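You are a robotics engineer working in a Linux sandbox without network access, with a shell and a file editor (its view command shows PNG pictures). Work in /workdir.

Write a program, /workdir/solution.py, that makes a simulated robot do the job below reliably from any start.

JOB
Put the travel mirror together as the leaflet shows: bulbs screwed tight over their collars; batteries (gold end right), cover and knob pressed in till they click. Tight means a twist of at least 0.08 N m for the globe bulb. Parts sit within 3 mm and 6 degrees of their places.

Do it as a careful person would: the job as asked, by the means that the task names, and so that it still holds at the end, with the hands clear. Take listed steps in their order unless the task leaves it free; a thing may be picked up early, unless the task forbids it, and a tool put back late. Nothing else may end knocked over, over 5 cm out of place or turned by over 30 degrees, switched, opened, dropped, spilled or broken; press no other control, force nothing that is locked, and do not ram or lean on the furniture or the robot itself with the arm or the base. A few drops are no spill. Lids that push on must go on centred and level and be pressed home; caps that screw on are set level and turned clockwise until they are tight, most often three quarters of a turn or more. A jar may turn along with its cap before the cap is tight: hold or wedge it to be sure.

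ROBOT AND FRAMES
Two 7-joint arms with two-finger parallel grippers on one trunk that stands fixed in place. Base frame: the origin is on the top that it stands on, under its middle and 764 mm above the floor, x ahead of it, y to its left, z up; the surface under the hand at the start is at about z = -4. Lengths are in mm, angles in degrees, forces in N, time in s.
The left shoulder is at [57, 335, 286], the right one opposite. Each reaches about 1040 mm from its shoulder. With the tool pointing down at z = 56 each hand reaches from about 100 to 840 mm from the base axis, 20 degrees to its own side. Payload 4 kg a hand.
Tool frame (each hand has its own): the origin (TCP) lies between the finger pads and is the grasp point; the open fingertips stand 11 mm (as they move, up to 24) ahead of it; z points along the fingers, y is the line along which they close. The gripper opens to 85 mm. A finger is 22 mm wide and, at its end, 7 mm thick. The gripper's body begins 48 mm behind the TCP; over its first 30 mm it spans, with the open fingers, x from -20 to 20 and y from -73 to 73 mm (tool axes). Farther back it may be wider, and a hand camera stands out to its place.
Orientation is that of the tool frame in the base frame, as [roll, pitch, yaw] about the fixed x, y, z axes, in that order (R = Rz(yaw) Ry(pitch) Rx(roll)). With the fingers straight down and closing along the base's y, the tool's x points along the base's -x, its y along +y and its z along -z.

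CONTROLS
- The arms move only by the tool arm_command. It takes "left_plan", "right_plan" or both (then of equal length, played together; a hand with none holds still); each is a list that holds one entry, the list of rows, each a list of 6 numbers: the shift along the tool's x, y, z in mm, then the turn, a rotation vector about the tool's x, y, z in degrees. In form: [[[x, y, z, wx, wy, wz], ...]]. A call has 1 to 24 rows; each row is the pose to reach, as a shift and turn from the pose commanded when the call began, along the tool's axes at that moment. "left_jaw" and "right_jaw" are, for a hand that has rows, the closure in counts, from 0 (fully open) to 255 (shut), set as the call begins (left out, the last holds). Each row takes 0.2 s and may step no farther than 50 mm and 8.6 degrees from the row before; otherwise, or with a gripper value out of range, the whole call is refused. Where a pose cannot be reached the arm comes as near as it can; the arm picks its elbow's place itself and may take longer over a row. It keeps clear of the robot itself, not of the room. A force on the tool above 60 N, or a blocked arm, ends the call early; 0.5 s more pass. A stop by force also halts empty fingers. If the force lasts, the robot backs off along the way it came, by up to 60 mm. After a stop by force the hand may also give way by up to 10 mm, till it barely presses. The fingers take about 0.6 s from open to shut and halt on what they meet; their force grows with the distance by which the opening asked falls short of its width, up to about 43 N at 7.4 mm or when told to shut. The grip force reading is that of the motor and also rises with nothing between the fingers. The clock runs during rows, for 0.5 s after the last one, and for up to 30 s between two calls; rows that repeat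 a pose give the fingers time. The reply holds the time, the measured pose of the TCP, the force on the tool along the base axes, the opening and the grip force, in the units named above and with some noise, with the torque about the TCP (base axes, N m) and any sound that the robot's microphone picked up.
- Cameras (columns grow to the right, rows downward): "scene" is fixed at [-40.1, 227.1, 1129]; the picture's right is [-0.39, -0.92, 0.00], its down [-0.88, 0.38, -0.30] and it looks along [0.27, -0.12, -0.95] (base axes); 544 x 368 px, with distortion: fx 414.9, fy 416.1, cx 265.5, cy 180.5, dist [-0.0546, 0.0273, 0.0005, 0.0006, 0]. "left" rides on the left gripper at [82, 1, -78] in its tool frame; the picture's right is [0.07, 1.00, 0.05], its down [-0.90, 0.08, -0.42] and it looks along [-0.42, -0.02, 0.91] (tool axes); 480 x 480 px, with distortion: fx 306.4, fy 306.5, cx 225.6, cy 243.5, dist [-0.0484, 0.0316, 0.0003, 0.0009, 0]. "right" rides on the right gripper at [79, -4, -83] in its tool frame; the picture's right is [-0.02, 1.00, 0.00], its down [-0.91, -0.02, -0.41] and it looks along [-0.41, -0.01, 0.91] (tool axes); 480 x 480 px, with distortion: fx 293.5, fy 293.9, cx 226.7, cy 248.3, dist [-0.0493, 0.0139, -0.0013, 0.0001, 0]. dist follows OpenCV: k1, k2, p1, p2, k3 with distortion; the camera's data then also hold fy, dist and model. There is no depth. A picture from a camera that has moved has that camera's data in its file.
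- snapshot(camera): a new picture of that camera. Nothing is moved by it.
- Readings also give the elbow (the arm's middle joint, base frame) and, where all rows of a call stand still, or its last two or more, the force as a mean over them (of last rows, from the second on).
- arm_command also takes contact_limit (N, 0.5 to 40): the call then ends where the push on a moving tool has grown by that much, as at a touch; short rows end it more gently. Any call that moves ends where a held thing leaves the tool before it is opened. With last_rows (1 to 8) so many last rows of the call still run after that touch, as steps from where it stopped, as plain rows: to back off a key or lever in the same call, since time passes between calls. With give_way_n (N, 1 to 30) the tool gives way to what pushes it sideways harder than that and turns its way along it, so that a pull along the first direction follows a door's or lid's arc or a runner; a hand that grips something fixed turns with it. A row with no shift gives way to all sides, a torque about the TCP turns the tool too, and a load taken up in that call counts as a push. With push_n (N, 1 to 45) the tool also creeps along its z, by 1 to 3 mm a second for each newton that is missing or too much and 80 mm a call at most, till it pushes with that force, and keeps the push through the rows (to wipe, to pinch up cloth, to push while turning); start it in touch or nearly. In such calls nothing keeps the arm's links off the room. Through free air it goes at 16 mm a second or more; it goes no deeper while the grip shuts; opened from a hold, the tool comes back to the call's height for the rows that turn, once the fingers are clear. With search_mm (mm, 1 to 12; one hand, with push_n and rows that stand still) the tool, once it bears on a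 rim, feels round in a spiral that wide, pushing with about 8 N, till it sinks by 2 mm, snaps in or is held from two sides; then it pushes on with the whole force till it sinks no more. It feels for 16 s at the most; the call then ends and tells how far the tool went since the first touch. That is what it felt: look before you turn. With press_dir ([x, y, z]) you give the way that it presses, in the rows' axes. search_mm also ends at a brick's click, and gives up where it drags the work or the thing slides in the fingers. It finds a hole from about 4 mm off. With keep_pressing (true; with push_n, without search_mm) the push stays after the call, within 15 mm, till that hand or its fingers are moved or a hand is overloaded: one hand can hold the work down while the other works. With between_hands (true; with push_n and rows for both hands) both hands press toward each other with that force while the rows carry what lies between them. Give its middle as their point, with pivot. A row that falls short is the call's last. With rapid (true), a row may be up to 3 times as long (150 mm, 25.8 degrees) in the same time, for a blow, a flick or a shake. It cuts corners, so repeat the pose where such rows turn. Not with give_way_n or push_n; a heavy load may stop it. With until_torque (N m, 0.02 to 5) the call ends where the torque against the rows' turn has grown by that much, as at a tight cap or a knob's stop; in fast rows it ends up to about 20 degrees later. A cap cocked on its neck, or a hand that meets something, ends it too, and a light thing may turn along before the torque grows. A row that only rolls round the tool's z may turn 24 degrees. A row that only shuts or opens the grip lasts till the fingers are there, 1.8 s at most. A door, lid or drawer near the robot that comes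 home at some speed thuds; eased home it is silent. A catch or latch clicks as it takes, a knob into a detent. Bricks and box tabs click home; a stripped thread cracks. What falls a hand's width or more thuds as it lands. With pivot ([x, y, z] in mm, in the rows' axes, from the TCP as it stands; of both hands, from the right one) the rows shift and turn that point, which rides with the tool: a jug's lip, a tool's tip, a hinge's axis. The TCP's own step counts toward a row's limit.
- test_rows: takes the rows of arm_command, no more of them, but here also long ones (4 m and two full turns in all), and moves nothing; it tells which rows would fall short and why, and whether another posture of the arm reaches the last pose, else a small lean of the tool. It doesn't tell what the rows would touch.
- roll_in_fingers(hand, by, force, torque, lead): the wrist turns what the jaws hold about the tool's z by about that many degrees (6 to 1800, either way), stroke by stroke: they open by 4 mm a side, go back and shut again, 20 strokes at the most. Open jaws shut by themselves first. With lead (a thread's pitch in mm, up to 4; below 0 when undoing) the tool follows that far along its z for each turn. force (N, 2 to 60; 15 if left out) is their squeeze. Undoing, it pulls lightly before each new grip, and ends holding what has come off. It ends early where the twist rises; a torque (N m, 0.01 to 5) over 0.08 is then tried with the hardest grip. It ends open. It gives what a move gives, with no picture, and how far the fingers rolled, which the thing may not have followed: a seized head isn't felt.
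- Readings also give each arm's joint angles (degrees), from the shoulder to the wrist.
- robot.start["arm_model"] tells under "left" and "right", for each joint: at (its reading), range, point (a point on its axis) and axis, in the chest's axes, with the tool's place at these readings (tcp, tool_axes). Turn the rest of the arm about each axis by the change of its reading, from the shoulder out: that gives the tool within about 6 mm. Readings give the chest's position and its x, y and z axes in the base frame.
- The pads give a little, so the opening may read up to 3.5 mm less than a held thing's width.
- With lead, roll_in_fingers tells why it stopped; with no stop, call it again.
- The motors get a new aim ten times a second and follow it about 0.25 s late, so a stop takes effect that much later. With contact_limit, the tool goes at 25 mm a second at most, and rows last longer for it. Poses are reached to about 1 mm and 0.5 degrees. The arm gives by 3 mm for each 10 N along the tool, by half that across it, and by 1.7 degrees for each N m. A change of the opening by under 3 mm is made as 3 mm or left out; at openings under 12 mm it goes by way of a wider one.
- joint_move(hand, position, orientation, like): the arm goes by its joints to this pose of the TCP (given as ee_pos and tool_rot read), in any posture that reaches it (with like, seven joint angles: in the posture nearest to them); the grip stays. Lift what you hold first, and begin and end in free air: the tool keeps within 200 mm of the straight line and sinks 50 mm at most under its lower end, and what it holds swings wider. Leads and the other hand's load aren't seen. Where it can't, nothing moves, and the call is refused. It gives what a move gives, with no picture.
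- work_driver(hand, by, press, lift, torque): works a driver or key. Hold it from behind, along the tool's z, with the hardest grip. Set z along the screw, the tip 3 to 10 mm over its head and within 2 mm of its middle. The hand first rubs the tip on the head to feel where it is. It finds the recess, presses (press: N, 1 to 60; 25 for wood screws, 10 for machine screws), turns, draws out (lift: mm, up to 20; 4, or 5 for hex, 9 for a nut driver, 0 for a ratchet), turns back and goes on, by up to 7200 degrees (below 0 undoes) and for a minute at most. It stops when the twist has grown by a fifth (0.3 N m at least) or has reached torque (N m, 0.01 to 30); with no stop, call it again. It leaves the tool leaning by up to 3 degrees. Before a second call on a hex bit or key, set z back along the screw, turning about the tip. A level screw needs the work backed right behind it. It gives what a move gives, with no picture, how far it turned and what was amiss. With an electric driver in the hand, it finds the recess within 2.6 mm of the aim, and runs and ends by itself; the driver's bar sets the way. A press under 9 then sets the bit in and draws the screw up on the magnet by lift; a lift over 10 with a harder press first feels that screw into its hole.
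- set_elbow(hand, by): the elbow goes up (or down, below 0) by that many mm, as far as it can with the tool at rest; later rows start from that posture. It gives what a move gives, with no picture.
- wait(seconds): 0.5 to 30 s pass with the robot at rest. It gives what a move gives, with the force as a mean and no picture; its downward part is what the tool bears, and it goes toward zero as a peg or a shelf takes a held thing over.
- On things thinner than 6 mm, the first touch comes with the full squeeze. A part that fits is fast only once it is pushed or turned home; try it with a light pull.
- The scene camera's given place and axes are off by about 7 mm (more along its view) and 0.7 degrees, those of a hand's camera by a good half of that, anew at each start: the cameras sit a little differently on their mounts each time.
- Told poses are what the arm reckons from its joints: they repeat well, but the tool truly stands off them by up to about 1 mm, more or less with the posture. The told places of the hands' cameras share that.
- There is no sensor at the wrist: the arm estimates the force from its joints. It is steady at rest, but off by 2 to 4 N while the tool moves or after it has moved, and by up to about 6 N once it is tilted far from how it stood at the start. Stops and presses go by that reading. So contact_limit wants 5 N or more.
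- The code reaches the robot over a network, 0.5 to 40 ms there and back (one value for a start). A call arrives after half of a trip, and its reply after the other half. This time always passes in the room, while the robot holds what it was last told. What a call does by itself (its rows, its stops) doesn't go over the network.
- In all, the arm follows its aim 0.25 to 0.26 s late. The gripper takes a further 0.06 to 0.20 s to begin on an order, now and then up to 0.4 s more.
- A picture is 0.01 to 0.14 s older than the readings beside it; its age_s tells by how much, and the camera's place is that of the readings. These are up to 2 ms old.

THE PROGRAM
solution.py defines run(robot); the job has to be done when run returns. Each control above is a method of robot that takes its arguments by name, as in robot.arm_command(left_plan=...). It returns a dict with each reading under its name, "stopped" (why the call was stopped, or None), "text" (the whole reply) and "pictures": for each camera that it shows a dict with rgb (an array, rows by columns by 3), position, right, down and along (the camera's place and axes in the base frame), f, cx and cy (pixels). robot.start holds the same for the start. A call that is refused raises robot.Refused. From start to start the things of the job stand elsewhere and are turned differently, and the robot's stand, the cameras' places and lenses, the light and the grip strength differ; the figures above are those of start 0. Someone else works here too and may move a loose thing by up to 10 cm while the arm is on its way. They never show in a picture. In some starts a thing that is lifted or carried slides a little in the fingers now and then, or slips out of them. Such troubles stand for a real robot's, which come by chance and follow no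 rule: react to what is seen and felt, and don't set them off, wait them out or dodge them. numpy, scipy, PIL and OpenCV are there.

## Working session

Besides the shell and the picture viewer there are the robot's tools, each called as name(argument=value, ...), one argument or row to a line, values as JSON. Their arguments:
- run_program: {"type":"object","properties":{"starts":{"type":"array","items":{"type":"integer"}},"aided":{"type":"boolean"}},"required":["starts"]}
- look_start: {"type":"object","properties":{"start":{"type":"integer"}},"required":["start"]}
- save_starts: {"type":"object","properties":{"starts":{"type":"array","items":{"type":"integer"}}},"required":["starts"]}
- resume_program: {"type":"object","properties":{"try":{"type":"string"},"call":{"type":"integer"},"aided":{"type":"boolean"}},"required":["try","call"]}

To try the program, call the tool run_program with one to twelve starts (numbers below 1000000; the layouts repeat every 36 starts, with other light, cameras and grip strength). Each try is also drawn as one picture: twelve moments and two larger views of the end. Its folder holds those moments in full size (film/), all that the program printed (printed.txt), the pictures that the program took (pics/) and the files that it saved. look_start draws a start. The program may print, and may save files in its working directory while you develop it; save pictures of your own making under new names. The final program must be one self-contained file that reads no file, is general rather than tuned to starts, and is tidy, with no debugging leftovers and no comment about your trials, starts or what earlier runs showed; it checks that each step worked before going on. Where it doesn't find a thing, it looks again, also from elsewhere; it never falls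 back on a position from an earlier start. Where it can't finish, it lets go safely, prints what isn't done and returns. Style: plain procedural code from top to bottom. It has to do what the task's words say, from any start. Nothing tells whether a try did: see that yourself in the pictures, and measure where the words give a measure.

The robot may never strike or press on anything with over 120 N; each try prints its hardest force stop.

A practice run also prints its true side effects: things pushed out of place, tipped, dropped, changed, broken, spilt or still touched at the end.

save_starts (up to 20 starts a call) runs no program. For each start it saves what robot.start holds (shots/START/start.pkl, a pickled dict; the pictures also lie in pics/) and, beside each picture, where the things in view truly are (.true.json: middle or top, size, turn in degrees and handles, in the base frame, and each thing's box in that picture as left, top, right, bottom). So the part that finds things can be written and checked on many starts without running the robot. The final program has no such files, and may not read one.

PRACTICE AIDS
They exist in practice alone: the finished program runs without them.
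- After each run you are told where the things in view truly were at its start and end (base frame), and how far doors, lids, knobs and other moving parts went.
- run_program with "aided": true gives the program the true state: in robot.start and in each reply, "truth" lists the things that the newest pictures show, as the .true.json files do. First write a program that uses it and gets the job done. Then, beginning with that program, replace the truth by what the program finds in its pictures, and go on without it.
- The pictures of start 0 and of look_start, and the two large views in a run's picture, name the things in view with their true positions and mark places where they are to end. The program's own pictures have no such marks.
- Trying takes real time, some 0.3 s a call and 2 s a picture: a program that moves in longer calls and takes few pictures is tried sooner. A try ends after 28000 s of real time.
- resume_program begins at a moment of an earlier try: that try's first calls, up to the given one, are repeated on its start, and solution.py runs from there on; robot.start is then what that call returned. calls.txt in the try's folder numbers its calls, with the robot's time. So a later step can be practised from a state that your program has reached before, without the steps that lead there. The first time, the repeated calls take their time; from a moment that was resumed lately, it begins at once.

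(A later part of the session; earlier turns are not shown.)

```bash
cd /workdir; cat dev/src/10_head.py dev/src/15_kinds.py dev/src/20_world.py
```

```text
"""Puts the travel mirror together in the leaflet's order: batteries, cover, knob, collars, bulbs.

The mirror and the parts are found by fitting their outlines to the hand cameras' pictures.
Each part is measured before it is taken and again in the fingers, is set down by touch, and is
checked in its seat. Poses are 4 x 4 matrices in the base frame; units are mm, degrees and N.
"""
from types import SimpleNamespace

import cv2
import numpy as np
from numpy.linalg import inv, norm
from scipy.spatial.transform import Rotation

X, Y, Z = np.eye(3)
DOWN = np.diag([1.0, -1.0, -1.0, 1.0])

# The robot.
HANDS = ("left", "right")
OUTWARD = {"left": 1, "right": -1}
UPPER_ARM, FOREARM, WRIST_TO_TCP = 420.8, 314.4, 309.5
FULL_OPENING = 85.0
STIFFNESS = 2.6  # N/mm along the tool
LOOSE_HOLD = 8  # the cost from which a hold is not good enough to fit a part with

# The kit, at scale 1 and in the mirror's frame: from the middle of its top face, x points to the
# right (the gold ends' way) and y toward the leaflet. The scale is measured.
MAT_LEVEL, TABLE_LEVEL, TRAY_LEVEL = -22.0, -31.2, -4.3
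MAT = (-434, 430, -158.6, 180.6)
FRAME = (-160, 160, -133.8, 135.8)
GLASS = (-90, 90, -74.3, 122.7)
TRAY = (-351.8, -213, -56.7, 148.7)
SOCKETS = [(x, y) for x in (-126, 126) for y in (99, 31, -37)]
CRADLES = [(-114.7 + 57.8 * i, -106) for i in range(4)]
SHAFT = (128, -106)
THREAD_LEAD = 2.5
TIGHT = 0.25  # N m: well over the 0.08 that is asked for, and over the reading's drift
TRAY_HOLES = [(-282.4 + x, 46 + y) for x in (-37.5, 37.5) for y in (-75, 0, 75)]

# What the program knows at present; run() fills it.
S = SimpleNamespace()


# ---------------------------------------------------------------- geometry

def shift(offset):
    offset = np.asarray(offset, float)
    pose = np.zeros(offset.shape[:-1] + (4, 4)) + np.eye(4)
    pose[..., :3, 3] = offset
    return pose


def turn(axis, degrees=1.0):
    vectors = np.multiply.outer(np.asarray(degrees, float), axis)
    matrices = Rotation.from_rotvec(vectors.reshape(-1, 3), degrees=True).as_matrix()
    pose = shift(0 * vectors)
    pose[..., :3, :3] = matrices.reshape(vectors.shape[:-1] + (3, 3))
    return pose


def nudge(values):
    return shift(values[:3]) @ turn(values[3:6])


def turned(pose, rotation):
    """The pose turned about its own origin by a rotation that is given in base axes."""
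    return shift(spot(pose)) @ rotation @ shift(-spot(pose)) @ pose


def raised(pose, height):
    return shift(np.multiply.outer(height, Z)) @ pose


def spot(pose):
    return pose[..., :3, 3]


def apply(pose, points):
    return points @ np.swapaxes(pose[..., :3, :3], -1, -2) + pose[..., None, :3, 3]


def combined(*stacks):
    """Every product of one pose from each stack."""
    poses = np.eye(4)[None]
    for stack in stacks:
        poses = (poses[:, None] @ np.reshape(stack, (1, -1, 4, 4))).reshape(-1, 4, 4)
    return poses


def pose_gap(poses, other):
    """How far apart poses are; a degree counts as about 2.5 mm."""
    return norm((poses - other) @ np.diag([100, 100, 100, 1]), axis=(-2, -1))


def turn_vector(pose):
    return Rotation.from_matrix(pose[..., :3, :3]).as_rotvec(degrees=True)


def unit(vectors):
    return vectors / (norm(vectors, axis=-1, keepdims=True) + 1e-9)


def dot(a, b):
    return (a * b).sum(-1)


def acos(cosine):
    return np.degrees(np.arccos(np.clip(cosine, -1, 1)))


def atan2(y, x):
    return np.degrees(np.arctan2(y, x))


def swing(start, end):
    """The shortest turn that takes one direction to another."""
    return turn(unit(np.cross(start, end)) * acos(dot(start, end))[..., None])


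def box(x0, x1, y0, y1, z0, z1):
    return np.array([[x, y, z] for x in (x0, x1) for y in (y0, y1) for z in (z0, z1)], float)


def circle(radius, z, centre=(0, 0), count=36):
    angles = np.arange(count) * 2 * np.pi / count
    return np.c_[radius * np.cos(angles), radius * np.sin(angles), 0 * angles] + (*centre, z)


def lathe(profile, centre=(0, 0)):
    return np.concatenate([circle(radius, z, centre) for radius, z in profile])


def rectangle(x0, x1, y0, y1, z):
    corners = np.array([[x0, y0, z], [x1, y0, z], [x1, y1, z], [x0, y1, z]], float)
    return np.concatenate([np.linspace(a, b, int(norm(b - a) / 10) + 1, endpoint=False)
                           for a, b in zip(corners, np.roll(corners, -1, 0))])


def on_mirror(x, y, z):
    return S.mirror @ shift(S.scale * np.array([x, y, z]))


def on_kit(x, y, z):
    """Like on_mirror, but for the mat, tray and leaflet, which stay if the mirror slides."""
    return S.kit @ shift(S.scale * np.array([x, y, z]))


def inside(area, frame, points):
    """How far the points lie inside an area of the kit; below 0 outside it."""
    x, y = np.moveaxis(apply(inv(frame), points)[..., :2] / S.scale, -1, 0)
    return np.min([x - area[0], area[1] - x, y - area[2], area[3] - y], axis=0)


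def ground_level(points):
    """The height of the table, mat, tray or mirror under the points."""
    level = np.select([inside(FRAME, S.mirror, points) > 0, inside(TRAY, S.tray, points) > 0,
                       inside(MAT, S.kit, points) > 0], [0, TRAY_LEVEL, MAT_LEVEL], TABLE_LEVEL)
    return S.kit[2, 3] + S.scale * level


# ---------------------------------------------------------------- the parts

# A part's frame lies in its middle (a bulb's in its globe), with the axes of the mirror when it
# is fitted. width: across the grip; shape: see outline(); steps: cylinders (radius, from, to) and
# balls (x, y, z, radius) that cover it; seats: where it belongs on the mirror.
GLOBE = [(20 * np.cos(a), 20 * np.sin(a)) for a in np.radians(np.arange(-85, 86, 10))]
BALL = [(lathe(GLOBE), 0, True)]
COVER = (-119.3, 119.3, -14.3, 14.3)
LONG = ("battery", "cover")
KINDS = {
    "battery": SimpleNamespace(
        width=14.0, least_share=0.45, seats=[(*cradle, 7.0) for cradle in CRADLES],
        shape=[(lathe([(6.9, -24.5), (6.9, 24.4)])[:, ::-1], 0, True)],
        steps=[(7, -25, 25)], balls=[(x, 0, 0, 8) for x in (-20, 0, 20)]),
    "cover": SimpleNamespace(
        width=28.6, least_share=0.85, seats=[(-28, -106, 9.7)],
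        shape=[(rectangle(*COVER, 9.7), 0, False), (rectangle(*COVER, -9.7)[::-1], 0, False)],
        steps=[], balls=[(x, 0, 0, 16) for x in range(-110, 111, 20)]),
    "knob": SimpleNamespace(
        width=25.0, least_share=0.75, seats=[(*SHAFT, 8.3)],
        shape=[(lathe([(12.2, -8.3), (12.2, 8.3)]), 0, True), (circle(12.2, 8.3), 0, False)],
        steps=[(12.5, -8.3, 8.3)], balls=[(0, 0, 0, 14)]),
    "collar": SimpleNamespace(
        width=34.0, least_share=0.72, seats=[(*socket, 8.0) for socket in SOCKETS],
        shape=[(lathe([(16.6, -8), (16.6, 8)]), 0, True), (circle(16.6, 8), 0, False),
               (circle(11, 8), 0, False)],
        steps=[(17, -8, 8)], balls=[(0, 0, 0, 17)]),
    "bulb": SimpleNamespace(
        width=40.0, least_share=0.62, seats=[(*socket, 37.2) for socket in SOCKETS],
        shape=[(lathe(GLOBE), 1, True), (lathe([(12.5, -22), (12.5, -15.6)]), 1, True),
               (lathe([(3, -36), (5.8, -33), (5.8, -22)]), 0, True)],
        steps=[(20, -10, 10), (17, -16, 16), (12.5, -22, 20), (6, -36, -22)],
        balls=[(0, 0, 0, 20), (0, 0, -28, 9)]),
}


def scaled(pose):
    return pose @ np.diag([S.scale, S.scale, S.scale, 1])


def surface(kind, poses):
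    """Points that span a part at these poses."""
    return apply(scaled(poses), np.concatenate([points for points, _, _ in KINDS[kind].shape]))


def over_ground(kind, poses):
    points = surface(kind, poses)
    return (points[..., 2] - ground_level(points)).min(-1)


# ---------------------------------------------------------------- obstacles

def block(frame, x0, x1, y0, y1, z0, z1):
    """An obstacle is a box with rounded upright edges: its pose, half sizes and edge radius."""
    low, high = S.scale * np.array([[x0, y0, z0], [x1, y1, z1]])
    return frame @ shift((low + high) / 2), (high - low) / 2, 0.0


def column(frame, radius, z0, z1):
    return frame @ shift(Z * (z0 + z1) / 2), np.array([0, 0, (z1 - z0) / 2]), radius


def part_obstacles(part):
    if part.kind == "cover":
        return [block(part.pose, *COVER, -9.7, 9.7)]
    frame = part.pose @ turn(Y, 90) if part.kind == "battery" else part.pose
    return [column(frame, *S.scale * np.array(step)) for step in KINDS[part.kind].steps]


def fittings():
    """The sockets and the cradles' ends."""
    return ([column(on_mirror(*socket, 0), 10.5, 0, 15.2) for socket in SOCKETS]
            + [block(S.mirror, x + side - 6, x + side + 6, y - 10.75, y + 10.75, 0, 9.4)
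               for x, y in CRADLES for side in (-23, 23)])


def obstacles(skip=None):
    """Everything known that stands above the mat, but for one part."""
    found = [column(np.eye(4), 52, -20, 62), column(shift(90 * Z) @ turn(Y, -12), 28, 0, 1100),
             (shift([-12, 0, 85]), np.array([40, 0, 30]), 28)]
    for shoulder in S.shoulder.values():
        foot = shift([*shoulder[:2], 0])
        found += [column(foot, 50, 0, 220), column(foot, 72, 220, 345), (foot, np.array([52, 52, 6]), 0)]
    if S.kit is None:
        return found
    leaflet = on_kit(0, 0, TABLE_LEVEL) @ shift(192 * Y)
    found += [block(S.tray, *TRAY, MAT_LEVEL, TRAY_LEVEL), block(S.mirror, *FRAME, MAT_LEVEL, 0),
              (leaflet @ turn(X, 60) @ shift([0, 50, -8]), np.array([212, 50, 10]), 0),
              (leaflet @ turn(X, 61.5) @ shift([0, 205, -12]), np.array([220, 110, 16]), 0),
              (leaflet @ shift([0, 150, 70]), np.array([212, 60, 70]), 0),
              column(on_mirror(*SHAFT, 0), 3, 0, 11), *fittings()]
    for part in S.parts:
        if part is not skip and part is not S.held:
            found += part_obstacles(part)
    return found


def distance(points, things):
    """From each point to the nearest of these obstacles; below 0 inside one."""
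    flat = points.reshape(-1, 3)
    nearest = np.full(len(flat), 100.0)
    for frame, half, radius in things:
        local = (flat - spot(frame)) @ frame[:3, :3]
        across, along, up = (abs(local) - half).T
        side = np.hypot(np.maximum(across, 0), np.maximum(along, 0)) - radius
        side += np.minimum(np.maximum(across, along), 0)
        outer = np.hypot(np.maximum(side, 0), np.maximum(up, 0))
        nearest = np.minimum(nearest, outer + np.minimum(np.maximum(side, up), 0))
    return nearest.reshape(points.shape[:-1])


def fingertip(opening):
    """How far the fingertips stand ahead of the TCP."""
    return np.sqrt(57.15 ** 2 - (opening / 2 - 6) ** 2) - 32.85


def finger_points(opening, side):
    tip, pad = fingertip(opening), opening / 2
    profile = [(pad, tip), (pad + 7, tip), (pad + 13, tip - 8), (pad + 13, tip - 20),
               (pad + 16, tip - 32), (pad, tip - 37), (pad + 32, tip - 42)]
    return np.array([[x, side * y, z] for y, z in profile for x in (-11, 0, 11)])


def hand_balls(opening):
    """Balls (x, y, z, radius) in the tool frame that cover the gripper, camera and wrist."""
    balls = [(0, 0, -96, 42), (0, 0, -135, 44), (0, 0, -175, 44), (0, 0, -215, 44), (0, 0, -265, 50),
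             (0, 0, -310, 56), (84, 0, -97, 27), (55, 0, -105, 24), (-40, 0, -94, 26), (0, 0, -66, 22)]
    for side in (-1, 1):
        balls += [(60, side * 30, -148, 30), (0, side * 52, -72, 26), (0, side * 28, -66, 22),
                  (0, side * (opening / 2 + 19), fingertip(opening) - 52, 18)]
        balls += [(*point, 0) for point in finger_points(opening, side)]
    return np.array(balls, float)


def posture(hand, tools):
    """The joint angles for these tool poses with the elbow up, and how well they are in reach."""
    along = tools[..., :3, 2]
    wrist = spot(tools) - WRIST_TO_TCP * along
    arm = wrist - S.shoulder[hand]
    span, bearing, ahead = norm(arm, axis=-1), atan2(arm[..., 1], arm[..., 0]), unit(arm * (X + Y))
    j2 = acos(arm[..., 2] / span) - acos((UPPER_ARM ** 2 + span ** 2 - FOREARM ** 2) / (2 * UPPER_ARM * span))
    j4 = 180 - acos((UPPER_ARM ** 2 + FOREARM ** 2 - span ** 2) / (2 * UPPER_ARM * FOREARM))
    lean = np.radians(j2)[..., None]
    elbow = S.shoulder[hand] + UPPER_ARM * (np.sin(lean) * ahead + np.cos(lean) * Z)
    forearm, across = unit(wrist - elbow), np.cross(Z, ahead)
    hinge = unit(np.cross(forearm, along))
    j5 = atan2(dot(np.cross(across, hinge), forearm), dot(across, hinge))
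    j6 = acos(dot(forearm, along))
    j7 = atan2(-dot(hinge, tools[..., :3, 0]), -dot(hinge, tools[..., :3, 1]))
    sign = OUTWARD[hand]
    joints = np.stack([-sign * bearing, j2, 0 * j2, j4, sign * j5, j6, sign * j7], -1)
    spare = np.min([span - 248, 729 - span, 2 * (108 - j6), 2 * (88 + sign * bearing),
                    2 * (165 - sign * bearing)], axis=0)
    return SimpleNamespace(joints=joints, spare=spare, elbow=elbow, wrist=wrist)


def robot_balls(hand, tools, opening):
    """The middles and radii of balls that cover the hand and arm at each tool pose."""
    balls, arm = hand_balls(opening), posture(hand, tools)
    links = [arm.elbow + share * (end - arm.elbow)
             for end in (arm.wrist, S.shoulder[hand]) for share in (0.1, 0.35, 0.6)]
    middles = np.concatenate([apply(tools, balls[:, :3]), np.stack(links, -2)], -2)
    return middles, np.r_[balls[:, 3], np.full(len(links), 62.0)]


def pose_cost(hand, tools, opening, skip=None):
    """How awkward each tool pose is; infinite where it is out of reach or would touch something."""
    arm = posture(hand, tools)
    roll = abs(arm.joints[:, 6])
    cost = np.maximum(1 - arm.spare / 60, 0) * 3 + np.maximum(roll - 115, 0) / 15
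    cost += (arm.joints[:, 4] / 60) ** 2 + np.maximum(15 - arm.joints[:, 5], 0) / 3
    possible = (arm.spare > 0) & (roll < 158) & (tools[:, 2, 2] < -0.2)
    for refused in S.refused[hand]:
        cost += 25 * (pose_gap(tools, refused) < 60)
    cost[~possible] = np.inf
    if possible.any():
        middles, radii = robot_balls(hand, tools[possible], opening)
        room = (distance(middles, obstacles(skip)) - radii).min(1)
        doubt = (distance(middles, S.unknown) - radii).min(1)
        above = (middles[..., 2] - radii - ground_level(middles)).min(1)
        cost[possible] += np.where((room > 0.5) & (above > 0.5),
                                   np.maximum(8 - room, 0) / 2 + np.maximum(30 - doubt, 0) / 4, np.inf)
    return cost
```

```bash
cd /workdir; cat dev/src/30_arm.py
```

```text
# ---------------------------------------------------------------- moving the arms

def measured(hand):
    pose = shift(S.reply[hand + "_ee_pos"])
    pose[:3, :3] = Rotation.from_euler("xyz", S.reply[hand + "_tool_rot"], degrees=True).as_matrix()
    return pose


def reading(hand, name):
    return np.asarray(S.reply[f"{hand}_{name}"], float)


def as_rows(start, poses):
    relative = inv(start) @ np.array(poses)
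    turns = turn_vector(relative)
    for i in range(1, len(turns)):
        if norm(turns[i - 1]) > 120 and turns[i] @ turns[i - 1] < 0:
            turns[i] *= 1 - 360 / norm(turns[i])
    return [np.c_[spot(relative), turns].round(4).tolist()]


def steps_through(start, waypoints, step, angle):
    poses = []
    for goal in waypoints:
        offset, vector = spot(goal) - spot(start), turn_vector(inv(start) @ goal)
        count = int(max(norm(offset) / step, norm(vector) / angle)) + 1
        shares = np.arange(1, count + 1) / count
        poses += list(shift(np.outer(shares, offset)) @ start @ turn(vector, shares))
        start = goal
    return poses


def move(hand, *waypoints, opening=None, step=45.0, angle=8.4, rest=0, **options):
    """Goes straight from pose to pose. Returns why the robot stopped early, or None."""
    poses = steps_through(S.aim[hand], waypoints or [S.aim[hand]], step, angle)
    poses += poses[-1:] * rest
    if opening is not None:
        options[hand + "_jaw"] = int(round(255 * (1 - min(opening, FULL_OPENING) / FULL_OPENING)))
    while poses:
        batch, poses = poses[:24], poses[24:]
        S.reply = S.robot.arm_command(**{hand + "_plan": as_rows(S.aim[hand], batch)}, **options)
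        S.sounds += str(S.reply.get("heard") or "")
        stopped, short = S.reply["stopped"], "out of reach" in S.reply["text"]
        S.aim[hand] = measured(hand) if stopped or short else batch[-1]
        if "push_n" in options:
            S.aim[hand] = raised(measured(hand), -max(reading(hand, "force")[2], 0) / STIFFNESS)
        if S.held is not None and reading(hand, "opening") < 4:
            S.held.pose, S.held = shift([*spot(measured(hand))[:2], S.mirror[2, 3]]), None
            raise RuntimeError("the part slipped out of the fingers")
        if stopped and "left the tool" in stopped:
            poses = steps_through(S.aim[hand], batch[pose_gap(batch, S.aim[hand]).argmin():], step, angle) + poses
        elif stopped or short:
            return stopped or "out of reach"
    return None


def free_move(hand, *waypoints, **options):
    """A move that should touch nothing."""
    stopped = move(hand, *waypoints, **options)
    if stopped:
        raise RuntimeError(f"the {hand} arm stopped: {stopped}")
    goal = S.aim[hand]
    if norm(spot(measured(hand)) - spot(goal)) > 1.5:
        S.aim[hand] = shift(spot(measured(hand)) - spot(goal)) @ goal
        move(hand, goal, step=10)


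def arc(hand, start, goal, floor, extra_turns, inward=0, turning=(0, 1)):
    """Tool poses from over the start to over the goal, round the arm's own base and none under the floor.

    The way bends inward by that much, and the tool changes its orientation in that share of it.
    """
    ends = []
    for tool in (start, goal):
        arm = spot(tool) - S.shoulder[hand]
        bearing = atan2(arm[1], arm[0])
        local = turn(Z, -bearing) @ tool
        roll = turn_vector(inv(swing(-Z, local[:3, 2]) @ DOWN) @ local)[2]
        ends.append(np.r_[bearing, norm(arm[:2]), tool[2, 3], roll, local[:3, 2]])
    ends[1][3] += 360 * extra_turns

    def poses(count):
        shares = np.linspace(0, 1, count)
        bearing, radius, height = (ends[0] + np.outer(shares, ends[1] - ends[0])).T[:3]
        attitude = (ends[0] + np.outer(np.interp(shares, turning, (0, 1)), ends[1] - ends[0]))[:, 3:]
        radius = np.maximum(radius - inward * np.sin(np.pi * shares), np.minimum(radius, 330))
        along = unit(attitude[:, 1:])
        wrist = np.c_[radius, 0 * radius, np.maximum(height, floor) - S.shoulder[hand][2]] - WRIST_TO_TCP * along
        limits = np.sqrt(np.maximum(np.array([[248], [729]]) ** 2 - dot(wrist[:, 1:], wrist[:, 1:]), 0))
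        wrist[:, 0] = np.clip(wrist[:, 0], *limits)
        tools = shift(wrist + WRIST_TO_TCP * along) @ swing(-Z, along) @ DOWN @ turn(Z, attitude[:, 0])
        return shift(S.shoulder[hand]) @ turn(Z, bearing) @ tools

    changes = inv(poses(17)[:-1]) @ poses(17)[1:]
    return poses(2 + int(16 * max(norm(spot(changes), axis=1).max() / 43, norm(turn_vector(changes), axis=1).max() / 8)))


def routes(hand, goal, opening, extra_turns):
    """The three best ways to the goal: low, in reach, and clear for the arm and what it holds."""
    start, things = S.aim[hand], obstacles() + S.unknown

    def rooms(tools):
        middles, radii = robot_balls(hand, tools, opening)
        if S.held:
            balls = S.scale * np.array(KINDS[S.held.kind].balls, float)
            middles = np.concatenate([middles, apply(tools @ S.in_hand, balls[:, :3])], 1)
            radii = np.r_[radii, balls[:, 3]]
        return np.array([(distance(middles, [thing]) - radii).min() for thing in things])

    ends = np.array([start, goal])
    at_ends = rooms(ends) - 2
    wanted = np.minimum(np.maximum(at_ends, rooms(raised(ends, 60)) - 2), 10)
    lowest = min(ends[:, 2, 3].max(), 140)
    found = []
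    for rise in (0, 20, 45, 80, 130, 200, 280):
        for turning in ((0, 1), (0.3, 1), (0, 0.7)):
            for inward in (0, 100, -100):
                tools = arc(hand, start, goal, lowest + rise, extra_turns, inward, turning)
                legs = np.array(steps_through(start, tools[:1], 30, 9) + steps_through(goal, tools[-1:], 30, 9))
                lacking = np.r_[wanted - rooms(tools), np.minimum(at_ends, 3) - rooms(legs),
                                -12 - posture(hand, tools).spare.min()].clip(0).sum()
                found.append((lacking + rise / 20 + len(tools) / 10, lacking, tools))
            if min(way[1] for way in found) < 1:
                break
        if min(way[1] for way in found) < 1:
            break
    return [tools for _, _, tools in sorted(found, key=lambda way: way[0])[:3]]


def travel(hand, goal, opening=None, then=None, may_unwind=True):
    """Takes the hand up, across and down to the goal, in a posture that can go on to `then`."""
    if S.working not in (None, hand):
        park(S.working)
    S.working = hand
    onward = [goal] if then is None else [goal, then]
    joints, posed = reading(hand, "joint angles"), posture(hand, goal)

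    def final_roll(extra_turns):
        tools = arc(hand, S.aim[hand], goal, 0, extra_turns)
        rolls = np.unwrap(posture(hand, tools).joints[:, [4, 6]].sum(1), period=360)
        return abs(joints[4] + joints[6] + rolls[-1] - rolls[0] - posed.joints[4])

    objections = []
    for extra_turns in sorted((0, -1, 1), key=final_roll)[:2]:
        for tools in routes(hand, goal, max(reading(hand, "opening"), opening or 0), extra_turns):
            rows = as_rows(S.aim[hand], [*tools[:-1:len(tools) // 20 + 1], tools[-1], *onward])
            objections.append(S.robot.test_rows(**{hand + "_plan": rows})["text"])
            if "fall short" not in objections[-1]:
                free_move(hand, *tools, goal, opening=opening, rest=1)
                sag = posed.elbow - reading(hand, "elbow")
                if norm(sag) > 210:
                    S.reply = S.robot.set_elbow(hand=hand, by=float(sag[2] - 8))
                return
    if not may_unwind or "would meet" in objections[0]:
        S.refused[hand].append(onward[-1])
        raise RuntimeError(f"the {hand} arm cannot get there")
    unwind(hand)
    travel(hand, goal, opening, then, False)


def easy_pose(hand, bearing):
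    """A pose high over the table, with all joints well within their ranges."""
    return shift([*S.shoulder[hand][:2], 0]) @ turn(Z, bearing) @ shift([400, 0, 345]) @ DOWN


def unwind(hand):
    """Lifts the hand and brings the arm by its joints into its natural posture."""
    arm = spot(S.aim[hand]) - S.shoulder[hand]
    tool = easy_pose(hand, np.clip(atan2(arm[1], arm[0]), -45, 45))
    move(hand, arc(hand, S.aim[hand], tool, 300, 0)[0])
    S.reply = S.robot.joint_move(
        hand=hand, position=spot(tool).tolist(), like=posture(hand, tool).joints.tolist(),
        orientation=Rotation.from_matrix(tool[:3, :3]).as_euler("xyz", degrees=True).tolist())
    S.aim[hand] = measured(hand)


def park(hand):
    """Swings the arm out to its own side, high above everything."""
    travel(hand, easy_pose(hand, 80 * OUTWARD[hand]))
    S.working = None
```

```bash
cd /workdir; cat dev/src/40_vision.py dev/src/50_mirror.py
```

```text
# ---------------------------------------------------------------- pictures

def camera_pose(shot):
    pose = shift(shot["position"])
    pose[:3, :3] = np.c_[shot["right"], shot["down"], shot["along"]]
    return pose


def photograph(camera):
    shot = S.robot.snapshot(camera=camera)["pictures"][camera]
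    picture = SimpleNamespace(
        camera=camera, told=camera_pose(shot), distortion=np.array(shot.get("dist", [0] * 5), float),
        focal=np.array([shot["f"], shot.get("fy", shot["f"])]), centre=np.array([shot["cx"], shot["cy"]]),
        rgb=cv2.GaussianBlur(np.asarray(shot["rgb"], np.float32), (0, 0), 0.7))
    across, down = (cv2.Sobel(picture.rgb, cv2.CV_32F, k, 1 - k, ksize=5, scale=1 / 128) for k in (1, 0))
    picture.grain = np.dstack([(across ** 2 - down ** 2).mean(2), (2 * across * down).mean(2)])
    picture.grain /= (across ** 2 + down ** 2).mean(2)[..., None] + 5  # the edges' doubled directions
    picture.clear = np.zeros(picture.rgb.shape[:2], np.uint8)
    picture.clear[5:-5, 5:-5] = 1
    if camera in HANDS:
        picture.tool = picture.told @ inv(S.mount[camera])
        picture.opening = float(reading(camera, "opening"))
        for side in (-1, 1):
            finger = finger_points(picture.opening, side)
            root = box(-19, 19, side * 12, side * 72, -62, -55)
            knuckle = finger[-6:] * [1.7, 1, 1]
            hide(picture, apply(picture.tool, finger))
            hide(picture, apply(picture.tool, np.r_[knuckle, root]))
    else:
        for hand in HANDS:
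            joints = [S.shoulder[hand], reading(hand, "elbow"), posture(hand, S.aim[hand]).wrist, spot(S.aim[hand])]
            for link in zip(joints, joints[1:]):
                hide(picture, np.concatenate([circle(85, 0) + joint for joint in link]))
    return picture


def viewpoint(picture):
    """Where the camera truly stood."""
    return picture.told @ S.eye[picture.camera]


def through_lens(picture, points):
    """The pixels of points that are given in the camera's frame."""
    depth = np.maximum(points[..., 2], np.hypot(points[..., 0], points[..., 1]) / 1.7 + 1e-6)
    x, y = points[..., 0] / depth, points[..., 1] / depth
    k1, k2, p1, p2, k3 = picture.distortion
    r2 = x * x + y * y
    gain = 1 + r2 * (k1 + r2 * (k2 + r2 * k3))
    bent = [x * gain + 2 * p1 * x * y + p2 * (r2 + 2 * x * x), y * gain + p1 * (r2 + 2 * y * y) + 2 * p2 * x * y]
    return np.stack(bent, -1) * picture.focal + picture.centre


def project(picture, points):
    return through_lens(picture, apply(inv(viewpoint(picture)), points))


def sample(image, pixels, method=cv2.INTER_LINEAR):
    """The image's values at any array of pixel positions; 0 outside it."""
    flat = pixels.reshape(-1, 2).astype(np.float32)
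    padded = np.pad(flat, ((0, 512 - len(flat) % 512), (0, 0))).reshape(-1, 512, 2)
    values = cv2.remap(image, padded, None, method).reshape(-1, *image.shape[2:])
    return values[:len(flat)].reshape(pixels.shape[:-1] + image.shape[2:])


def is_clear(picture, pixels):
    return sample(picture.clear, pixels, cv2.INTER_NEAREST) > 0


def hide(picture, points):
    """Marks the pixels that a convex body covers."""
    hull = cv2.convexHull(project(picture, points).round().astype(np.int32))
    cv2.fillConvexPoly(picture.clear, hull, 0)
    cv2.polylines(picture.clear, [hull], True, 0, 7)


def without(picture, parts):
    """A copy of the picture in which these parts and the held one are masked out."""
    picture = SimpleNamespace(**{**vars(picture), "clear": picture.clear.copy()})
    for part in parts + [S.held] * bool(S.held):
        hide(picture, surface(part.kind, part.pose))
    return picture


def outline(picture, shape, placing):
    """Points along the edges that a shape shows, their normals in the picture and their shades.

    A shape is a list of pieces (points, shade, solid). A solid piece is a convex body, any other
    a flat face that looks up. Shade is 1 if it is lighter than its surroundings, -1 if darker
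    and 0 if that varies. `placing` takes the shape's frame to the camera's.
    """
    loops = []
    for points, shade, solid in shape:
        pixels = through_lens(picture, apply(placing, points))
        if not is_clear(picture, np.r_[pixels, [pixels.mean(0)]]).any():
            continue
        if solid:
            order = cv2.convexHull(pixels.astype(np.float32), returnPoints=False).ravel()
            loops.append((points[order], pixels[order], shade, solid))
        elif cv2.contourArea(pixels.astype(np.float32), True) < -20:
            loops.append((points[::-1], pixels[::-1], shade, solid))
    normals = [unit((np.roll(pixels, -1, 0) - pixels)[:, ::-1] * [1, -1]) for _, pixels, _, _ in loops]
    found = [np.zeros((0, 6))]
    for k, (points, pixels, shade, solid) in enumerate(loops):
        lengths = np.r_[0, np.cumsum(norm(np.roll(pixels, -1, 0) - pixels, axis=1))]
        along = np.interp(np.arange(1, lengths[-1], max(2, lengths[-1] / 250)), lengths, np.arange(len(lengths)))
        side, share = along.astype(int), (along % 1)[:, None]
        spots = points[side] * (1 - share) + np.roll(points, -1, 0)[side] * share
        seen = apply(placing, spots)
        at = through_lens(picture, seen)
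        shown = is_clear(picture, at)
        for other, (rim, corners, _, other_solid) in enumerate(loops):
            if solid and other_solid and other != k:
                beyond = (at + 1.5 * normals[k][side]) @ normals[other].T - dot(corners, normals[other])
                in_front = norm(seen, axis=1) < norm(apply(placing, rim), axis=1).mean() - 12
                shown &= (beyond.max(1) > 1) | (in_front & (shade == 0))
        found.append(np.c_[spots, normals[k][side], np.full(len(side), shade)][shown])
    found = np.concatenate(found)
    return found[:, :3], found[:, 3:5], found[:, 5]


def nearest_edges(picture, pixels, normals, shades, reach):
    """Offset and strength of the best edge within reach along each normal."""
    offsets = np.arange(-reach - 1, reach + 1.01, 0.5)
    line = pixels[:, None] + offsets[:, None] * normals[:, None]
    beside = normals[:, None, ::-1] * [1, -1]
    profile = sum(sample(picture.rgb, line + side * beside, cv2.INTER_CUBIC) for side in (-1, 0, 1)) / 3
    change = profile[:, 2:] - profile[:, :-2]
    slope = np.where(shades[:, None] == 0, np.sqrt((change ** 2).mean(2)), -shades[:, None] * change.mean(2))
    before, here, after, offsets = slope[:, :-2], slope[:, 1:-1], slope[:, 2:], offsets[2:-2]
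    peaks = np.maximum(here, 0) * (here >= before) * (here >= after)
    best = np.arange(len(pixels)), np.argmax(peaks / (1 + 2 * (offsets / reach) ** 2), axis=1)
    curve = np.minimum(before - 2 * here + after, -1e-6)
    return offsets[best[1]] + np.clip((before - after) / curve, -1, 1)[best] / 4, peaks[best]


def fit(views, spreads, reaches):
    """Finds the parameters, starting from 0, that lay the shapes' outlines on the pictures' edges.

    A view is (picture, shape, placing), with placing a function of the parameters. Returns the
    parameters and, for each view, the share of the outline that lies on an edge.
    """
    spreads = np.r_[spreads, 0.3]  # the last parameter is the glare that widens light things
    values, shares = np.zeros(len(spreads)), np.zeros(len(views))
    for reach in reaches:
        misses, slopes, strengths, owners = [], [], [], []
        for k, (picture, shape, placing) in enumerate(views):
            points, normals, shades = outline(picture, shape, placing(values))
            if len(points) < 12:
                continue
            placings = np.array([placing(values + little) for little in np.diag(spreads * 1e-3)])
            pixels = through_lens(picture, apply(placings, points))
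            offsets, strength = nearest_edges(picture, pixels[-1], normals, shades, reach)
            misses.append(offsets - shades * values[-1])
            slopes.append(np.c_[dot(pixels[:-1] - pixels[-1], normals).T / 1e-3, shades * spreads[-1]])
            strengths.append(strength)
            owners.append(np.full(len(points), k))
        if not misses:
            return values, 0 * shares
        miss, slope, strength, owner = map(np.concatenate, (misses, slopes, strengths, owners))
        change = np.zeros(len(values))
        for width in np.geomspace(reach, reach / 6, 8):
            weight = np.clip(strength / 6 - 0.3, 0, 1) / (1 + ((miss - slope @ change) / width) ** 2)
            change = np.linalg.solve(slope.T @ (slope * weight[:, None]) + np.eye(len(values)),
                                     slope.T @ (weight * miss) - values / spreads)
        values = values + change * spreads
        on_edge = (abs(miss - slope @ change) < 0.9) & (strength > 2.5)
        shares = np.array([on_edge[owner == k].sum() / max((owner == k).sum(), 1) for k in range(len(views))])
    return values, shares


# ---------------------------------------------------------------- finding the mirror

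def mirror_shape(with_frame):
    """The mirror's dark fittings, as far as no fitted part hides them, and its long edges."""
    shape = []
    for socket, collar, bulb in zip(SOCKETS, KINDS["collar"].seats, KINDS["bulb"].seats):
        if collar in free_seats("collar"):
            shape += [(lathe([(10.5, 0), (10.5, 15.2)], socket), -1, True)]
        elif bulb in free_seats("bulb"):
            shape += [(circle(11.1, 15.6, socket), -1, False)]
    for x, y, z in KINDS["battery"].seats if free_seats("cover") else []:
        shape += [(box(x + side * 12, x + side * 29, y - 10.75, y + 10.75, 0, 9.4), -1, True) for side in (-1, 1)]
        middle = box(-13, 13, -7.3, 7.3, -z, 1 - z) if (x, y, z) in free_seats("battery") else KINDS["battery"].shape[0][0]
        shape += [(middle + (x, y, z), -1, True)]
    if with_frame:
        shape += [(rectangle(*FRAME, -1.8), 1, False), (rectangle(*GLASS, 2.5), -1, False)]
    return shape


def plan_view(picture, middle, half, step):
    """The picture laid on a level square: its points, their colours and whether they are seen."""
    ticks = np.arange(-half, half + 0.1, step)
    points = middle + ticks[None, :, None] * X + ticks[:, None, None] * Y
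    pixels = project(picture, points)
    return points, sample(picture.rgb, pixels), is_clear(picture, pixels)


def mirror_guesses(picture, middle, half, step):
    """Poses at which the picture is most like a white frame with dark fittings, the best first."""
    points, colours, seen = plan_view(picture, middle, half, step)
    light = np.log(colours.min(2) + 20)
    light = np.where(seen, light - np.median(light[seen]), 0).astype(np.float32)
    ticks = np.arange(-(240 // step), 240 // step + 1) * step
    grid = (ticks[None, :, None] * X + ticks[:, None, None] * Y) / S.scale
    guesses = []
    for yaw in range(0, 360, 3):
        x, y, _ = np.moveaxis(apply(turn(Z, -yaw), grid), -1, 0)
        beyond = np.maximum(abs(x) - FRAME[1], abs(y - 1) - 135)
        socket = np.min([np.hypot(x - a, y - b) for a, b in SOCKETS], axis=0) - 10
        cradle = np.maximum(abs(x + 28) - 116, abs(y + 106) - 8)
        white = (beyond < -2) & (socket > 4) & (cradle > 6) & (np.maximum(abs(x) - 94, abs(y - 24) - 102) > 0)
        pairs = [(socket < 0, white & (socket < 16)), (cradle < 0, white & (cradle < 18)),
                 (abs(beyond - 10) < 8, white & (beyond > -16))]
        contrasts = [cv2.filter2D(light, -1, bright / bright.sum() - dark / dark.sum()) for dark, bright in pairs]
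        score = np.prod(np.maximum(contrasts, 0), axis=0)
        guesses.append((score.max(), shift(points.reshape(-1, 3)[score.argmax()]) @ turn(Z, yaw)))
    return [pose for _, pose in sorted(guesses, key=lambda guess: -guess[0])]


def views_of(hand, point, span):
    """Tool poses from which the hand's camera has the point in its clear part, and their costs."""
    leans = np.r_[np.eye(4)[None], turn(circle(1, 0, count=8), [18, 34, 50]).reshape(-1, 4, 4)]
    cameras = combined(shift(point), leans, turn(Z, np.arange(0, 360, 30)), shift(Z * span) @ DOWN @ turn(X, -9))
    tools = cameras @ inv(S.mount[hand])
    slant = acos((cameras[:, 2, 3] - point[2]) / span)
    cost = pose_cost(hand, tools, FULL_OPENING) + slant / 8
    middles, radii = robot_balls(hand, tools, FULL_OPENING)
    cost[(distance(middles, obstacles() + S.unknown) - radii).min(1) < 25] = np.inf
    return tools, cost + 20 * hidden(np.broadcast_to(point, (len(tools), 3)), spot(cameras))


def hidden(points, eyes):
    """Whether something tall stands between each point and its eye."""
    way = points[..., None, :] + unit(eyes - points)[..., None, :] * np.arange(70, 300, 6)[:, None]
    tall = [thing for thing in obstacles() if norm(thing[1]) > 45]
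    return (distance(way, tall) < 4).any(-1)


def look_at(point, span, hands=HANDS, roll=None, not_from=()):
    """Takes a picture of the point from about that far away, with the hand that suits best."""
    choices = []
    for hand in hands:
        tools, cost = views_of(hand, point, span)
        wanted = reading(hand, "joint angles")[6] if roll is None else roll
        cost += abs(posture(hand, tools).joints[:, 6] - wanted) / (120 if roll is None else 12)
        cost += 1.5 * (hand != S.working)
        for camera in not_from:
            cost += 12 * np.maximum(1 - norm(spot(tools @ S.mount[hand] - camera), axis=1) / (0.62 * span), 0)
        choices += [(cost[i], hand, tools[i]) for i in np.argsort(cost)[:3] if np.isfinite(cost[i])]
    for _, hand, tool in sorted(choices, key=lambda choice: choice[0]):
        try:
            travel(hand, tool, None if S.held else FULL_OPENING)
        except (RuntimeError, S.robot.Refused) as trouble:
            print("Taking another viewpoint:", trouble)
            continue
        return photograph(hand)
    raise RuntimeError("no hand can look at that place")


def calibrate(hand, pictures):
    """Fits the mirror's pose and scale together with how the camera sits on the hand."""
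    pads = [(np.array([[-11, y, -20], [-11, y, 11], [8, y, 11]]), -1, True) for y in (-42.65, 42.65)]

    def eye(values):
        return S.eye[hand] @ nudge(values)

    def mirror(values):
        return S.mirror @ shift(values[6:9]) @ turn(Z, values[9])

    def mirror_view(k, picture):
        def placing(values):
            arm_error, size = shift(values[11 + 3 * k:14 + 3 * k]), np.diag([*[S.scale + values[10]] * 3, 1])
            return inv(picture.told @ eye(values)) @ arm_error @ mirror(values) @ size
        return picture, mirror_shape(False), placing

    def pad_views(offset):
        wholes = [SimpleNamespace(**{**vars(picture), "clear": np.ones_like(picture.clear)}) for picture in pictures]
        return [(whole, pads, lambda values: inv(S.mount[hand] @ eye(values) @ offset)) for whole in wholes]

    views = [mirror_view(k, picture) for k, picture in enumerate(pictures)]
    spreads = np.r_[[4] * 3, [0.5] * 3, [10] * 3, 3, 0.04, [0.3] * 3 * len(pictures)]
    values, shares = fit(views, spreads, (14, 11, 9, 7, 5, 3))
    log("calibrate", hand, values[:11], values[-1], shares)  #dev
    if np.median(shares) < 0.6:
        return False
    S.eye[hand], S.mirror, S.scale = eye(values), mirror(values), S.scale + values[10]
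    # Seen from above, a higher camera looks like a lower mirror: the finger pads tell them apart.
    offsets = shift(np.outer(np.arange(-16, 17, 2), [0, -0.17, 1]))
    offset = max(offsets, key=lambda offset: fit(pad_views(offset), [1, 1, 0.02, 0.01, 0.01, 0.01], (5, 3, 2))[1].sum())
    S.eye[hand], S.mirror = S.eye[hand] @ offset, raised(S.mirror, -offset[2, 3])
    values, shares = fit(views + pad_views(np.eye(4)), spreads, (6, 4, 3, 2, 2))
    log("calibrate", hand, float(offset[2, 3]), values[:11], values[-1], shares)  #dev
    S.eye[hand], S.mirror, S.scale = eye(values), mirror(values), S.scale + values[10]
    S.kit = S.tray = S.mirror
    log("mirror", spot(S.mirror), float(atan2(S.mirror[1, 0], S.mirror[0, 0])), float(S.scale * 320))  #dev
    return shares[:len(views)].min() > 0.75 and np.median(shares[len(views):]) > 0.4


def settle_on_mirror(picture, guess, height_spread):
    """The mirror's pose near a rough guess, and the share of its outline that the picture confirms."""
    def mirror(values):
        return guess @ shift(values[:3]) @ turn(Z, values[3])

    view = picture, mirror_shape(True), lambda values: inv(viewpoint(picture)) @ scaled(mirror(values))
    values, shares = fit([view], [10, 10, height_spread, 3], (12, 9, 6, 4, 3))
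    log("settle", values, shares)  #dev
    return mirror(values), shares[0]


def set_mirror(pose):
    S.mirror = pose
    for part in S.parts:
        if part.seat:
            part.pose = raised(on_mirror(*part.seat), part.proud)


def follow_mirror(picture, seat):
    """Refines the mirror's pose near a seat. False if the picture doesn't show it where expected."""
    picture = without(picture, [part for part in S.parts if part.seat and part.kind in ("cover", "knob", "bulb")])
    to_camera, start, pivot = inv(viewpoint(picture)), S.mirror, shift(S.scale * np.array(seat))

    def mirror(values):
        return start @ pivot @ shift(values[:3]) @ turn(Z, values[3]) @ inv(pivot)

    for with_frame, spreads, reaches in ((True, [2, 2, 0.3, 0.5], (9, 6, 4, 3)), (False, [0.5, 0.5, 0.15, 0.1], (3, 2, 2))):
        view = picture, mirror_shape(with_frame), lambda values: to_camera @ scaled(mirror(values))
        values, shares = fit([view], spreads, reaches)
        log("  follow", values, shares)  #dev
        if with_frame and shares[0] < 0.5:
            return False
        start = mirror(values)
    set_mirror(start)
    return True


def find_mirror_again(hands=HANDS):
    picture = look_at(spot(S.mirror), 380, hands)
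    pose, share = settle_on_mirror(picture, S.mirror, 0.3)
    if share < 0.7:
        pose, share = settle_on_mirror(picture, mirror_guesses(picture, spot(S.mirror), 300, 3)[0], 0.3)
    if share < 0.5:
        raise RuntimeError("the mirror is not where it was")
    set_mirror(pose)
    return picture


def follow_tray(picture):
    """Refines the tray's pose from the holes that the picture shows."""
    shape = [(circle(7.5, TRAY_LEVEL, hole), -1, False) for hole in TRAY_HOLES]
    to_camera, pivot = inv(viewpoint(picture)), shift(S.scale * np.r_[np.mean(TRAY_HOLES, 0), 0])

    def tray(values):
        return S.tray @ pivot @ shift(values[:3]) @ turn(Z, values[3]) @ inv(pivot)

    picture = without(picture, loose("bulb"))
    values, shares = fit([(picture, shape, lambda values: to_camera @ scaled(tray(values)))], [2, 2, 0.1, 1], (8, 5, 3, 2))
    log("  tray", values, shares)  #dev
    if shares[0] > 0.6:
        S.tray = tray(values)


def mark_unknown():
    """Counts large dark things and all that lies well away from the kit as tall obstacles."""
    S.unknown = [block(S.kit, *area, TABLE_LEVEL, 250) for area in
                 ((-1500, -600, -900, 900), (660, 1500, -900, 900))]
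    points, colours, seen = plan_view(S.overview, spot(on_kit(0, 0, TABLE_LEVEL)), 900, 5)
    table = seen & (abs(inside(MAT, S.kit, points) + 60) < 50)
    dark = seen & (colours.max(2) < 0.45 * np.median(colours.max(2)[table])) & (inside(MAT, S.kit, points) < -10)
    dark = cv2.morphologyEx(dark.astype(np.uint8), cv2.MORPH_CLOSE, np.ones((5, 5), np.uint8))
    cores = cv2.morphologyEx(dark, cv2.MORPH_OPEN, cv2.getStructuringElement(cv2.MORPH_ELLIPSE, (31, 31)))
    dark &= cv2.dilate(cores, cv2.getStructuringElement(cv2.MORPH_ELLIPSE, (15, 15)))
    S.dark = points, dark  #dev
    for contour in cv2.findContours(cv2.erode(dark, np.ones((7, 7), np.uint8)), cv2.RETR_LIST, cv2.CHAIN_APPROX_NONE)[0]:
        rim = points[contour[::6, 0, 1], contour[::6, 0, 0]]
        S.unknown += [column(shift(point), 22, 0, 265) for point in rim[inside(MAT, S.kit, rim) > -230]]


def find_mirror():
    """Finds the mirror from above, then measures it with both hands' cameras."""
    S.overview = photograph("scene")
    tried = []
    for guess in mirror_guesses(S.overview, np.array([400, 0, 26.0]), 700, 4):
        if len(tried) == 5 or any(norm(spot(guess - other)) < 120 for other in tried):
            continue
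        tried.append(guess)
        S.kit = S.tray = S.mirror = guess
        mark_unknown()
        picture = look_at(spot(guess), 420)
        S.mirror, share = settle_on_mirror(picture, mirror_guesses(picture, spot(guess), 300, 3)[0], 10)
        if share > 0.45:
            break
    else:
        raise RuntimeError("the mirror was not found")
    S.kit = S.tray = S.mirror


def survey():
    """Lets each hand look at the mirror from several sides and at its half of the table."""
    places = [spot(on_kit(x, y, MAT_LEVEL)) for x, y in ((-130, -215), (-390, -180), (-390, 120), (-130, 130),
                                                       (130, 130), (390, 120), (390, -180), (130, -215))]
    pictures = []
    for hand in sorted(HANDS, key=lambda hand: hand != S.working):
        for span in (300, 350):
            shots = []
            for roll in (-100, 100, 0):
                shots.append(look_at(spot(on_mirror(0, -10, 0)), span, [hand], roll, [shot.told for shot in shots]))
            if calibrate(hand, shots):
                break
        else:
            raise RuntimeError(f"the {hand} camera does not show the mirror clearly")
        for place in places:
            costs = {other: views_of(other, place, 340)[1].min() + norm(place - S.shoulder[other]) / 1000
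                     for other in HANDS}
            if min(costs, key=costs.get) == hand:
                attempt(lambda: pictures.append(look_at(place, 340, [hand])))
    view = S.overview, mirror_shape(True), lambda values: inv(S.overview.told @ nudge(values)) @ scaled(S.mirror)
    S.eye["scene"] = nudge(fit([view], [7, 7, 10, 0.7, 0.7, 0.7], (12, 9, 6, 4, 3, 2))[0])
    log("scene", spot(S.eye["scene"]), turn_vector(S.eye["scene"]), fit([view], [7, 7, 10, 0.7, 0.7, 0.7], (12, 9, 6, 4, 3, 2))[1])  #dev
    mark_unknown()
    for picture in pictures:
        scan(picture)
```

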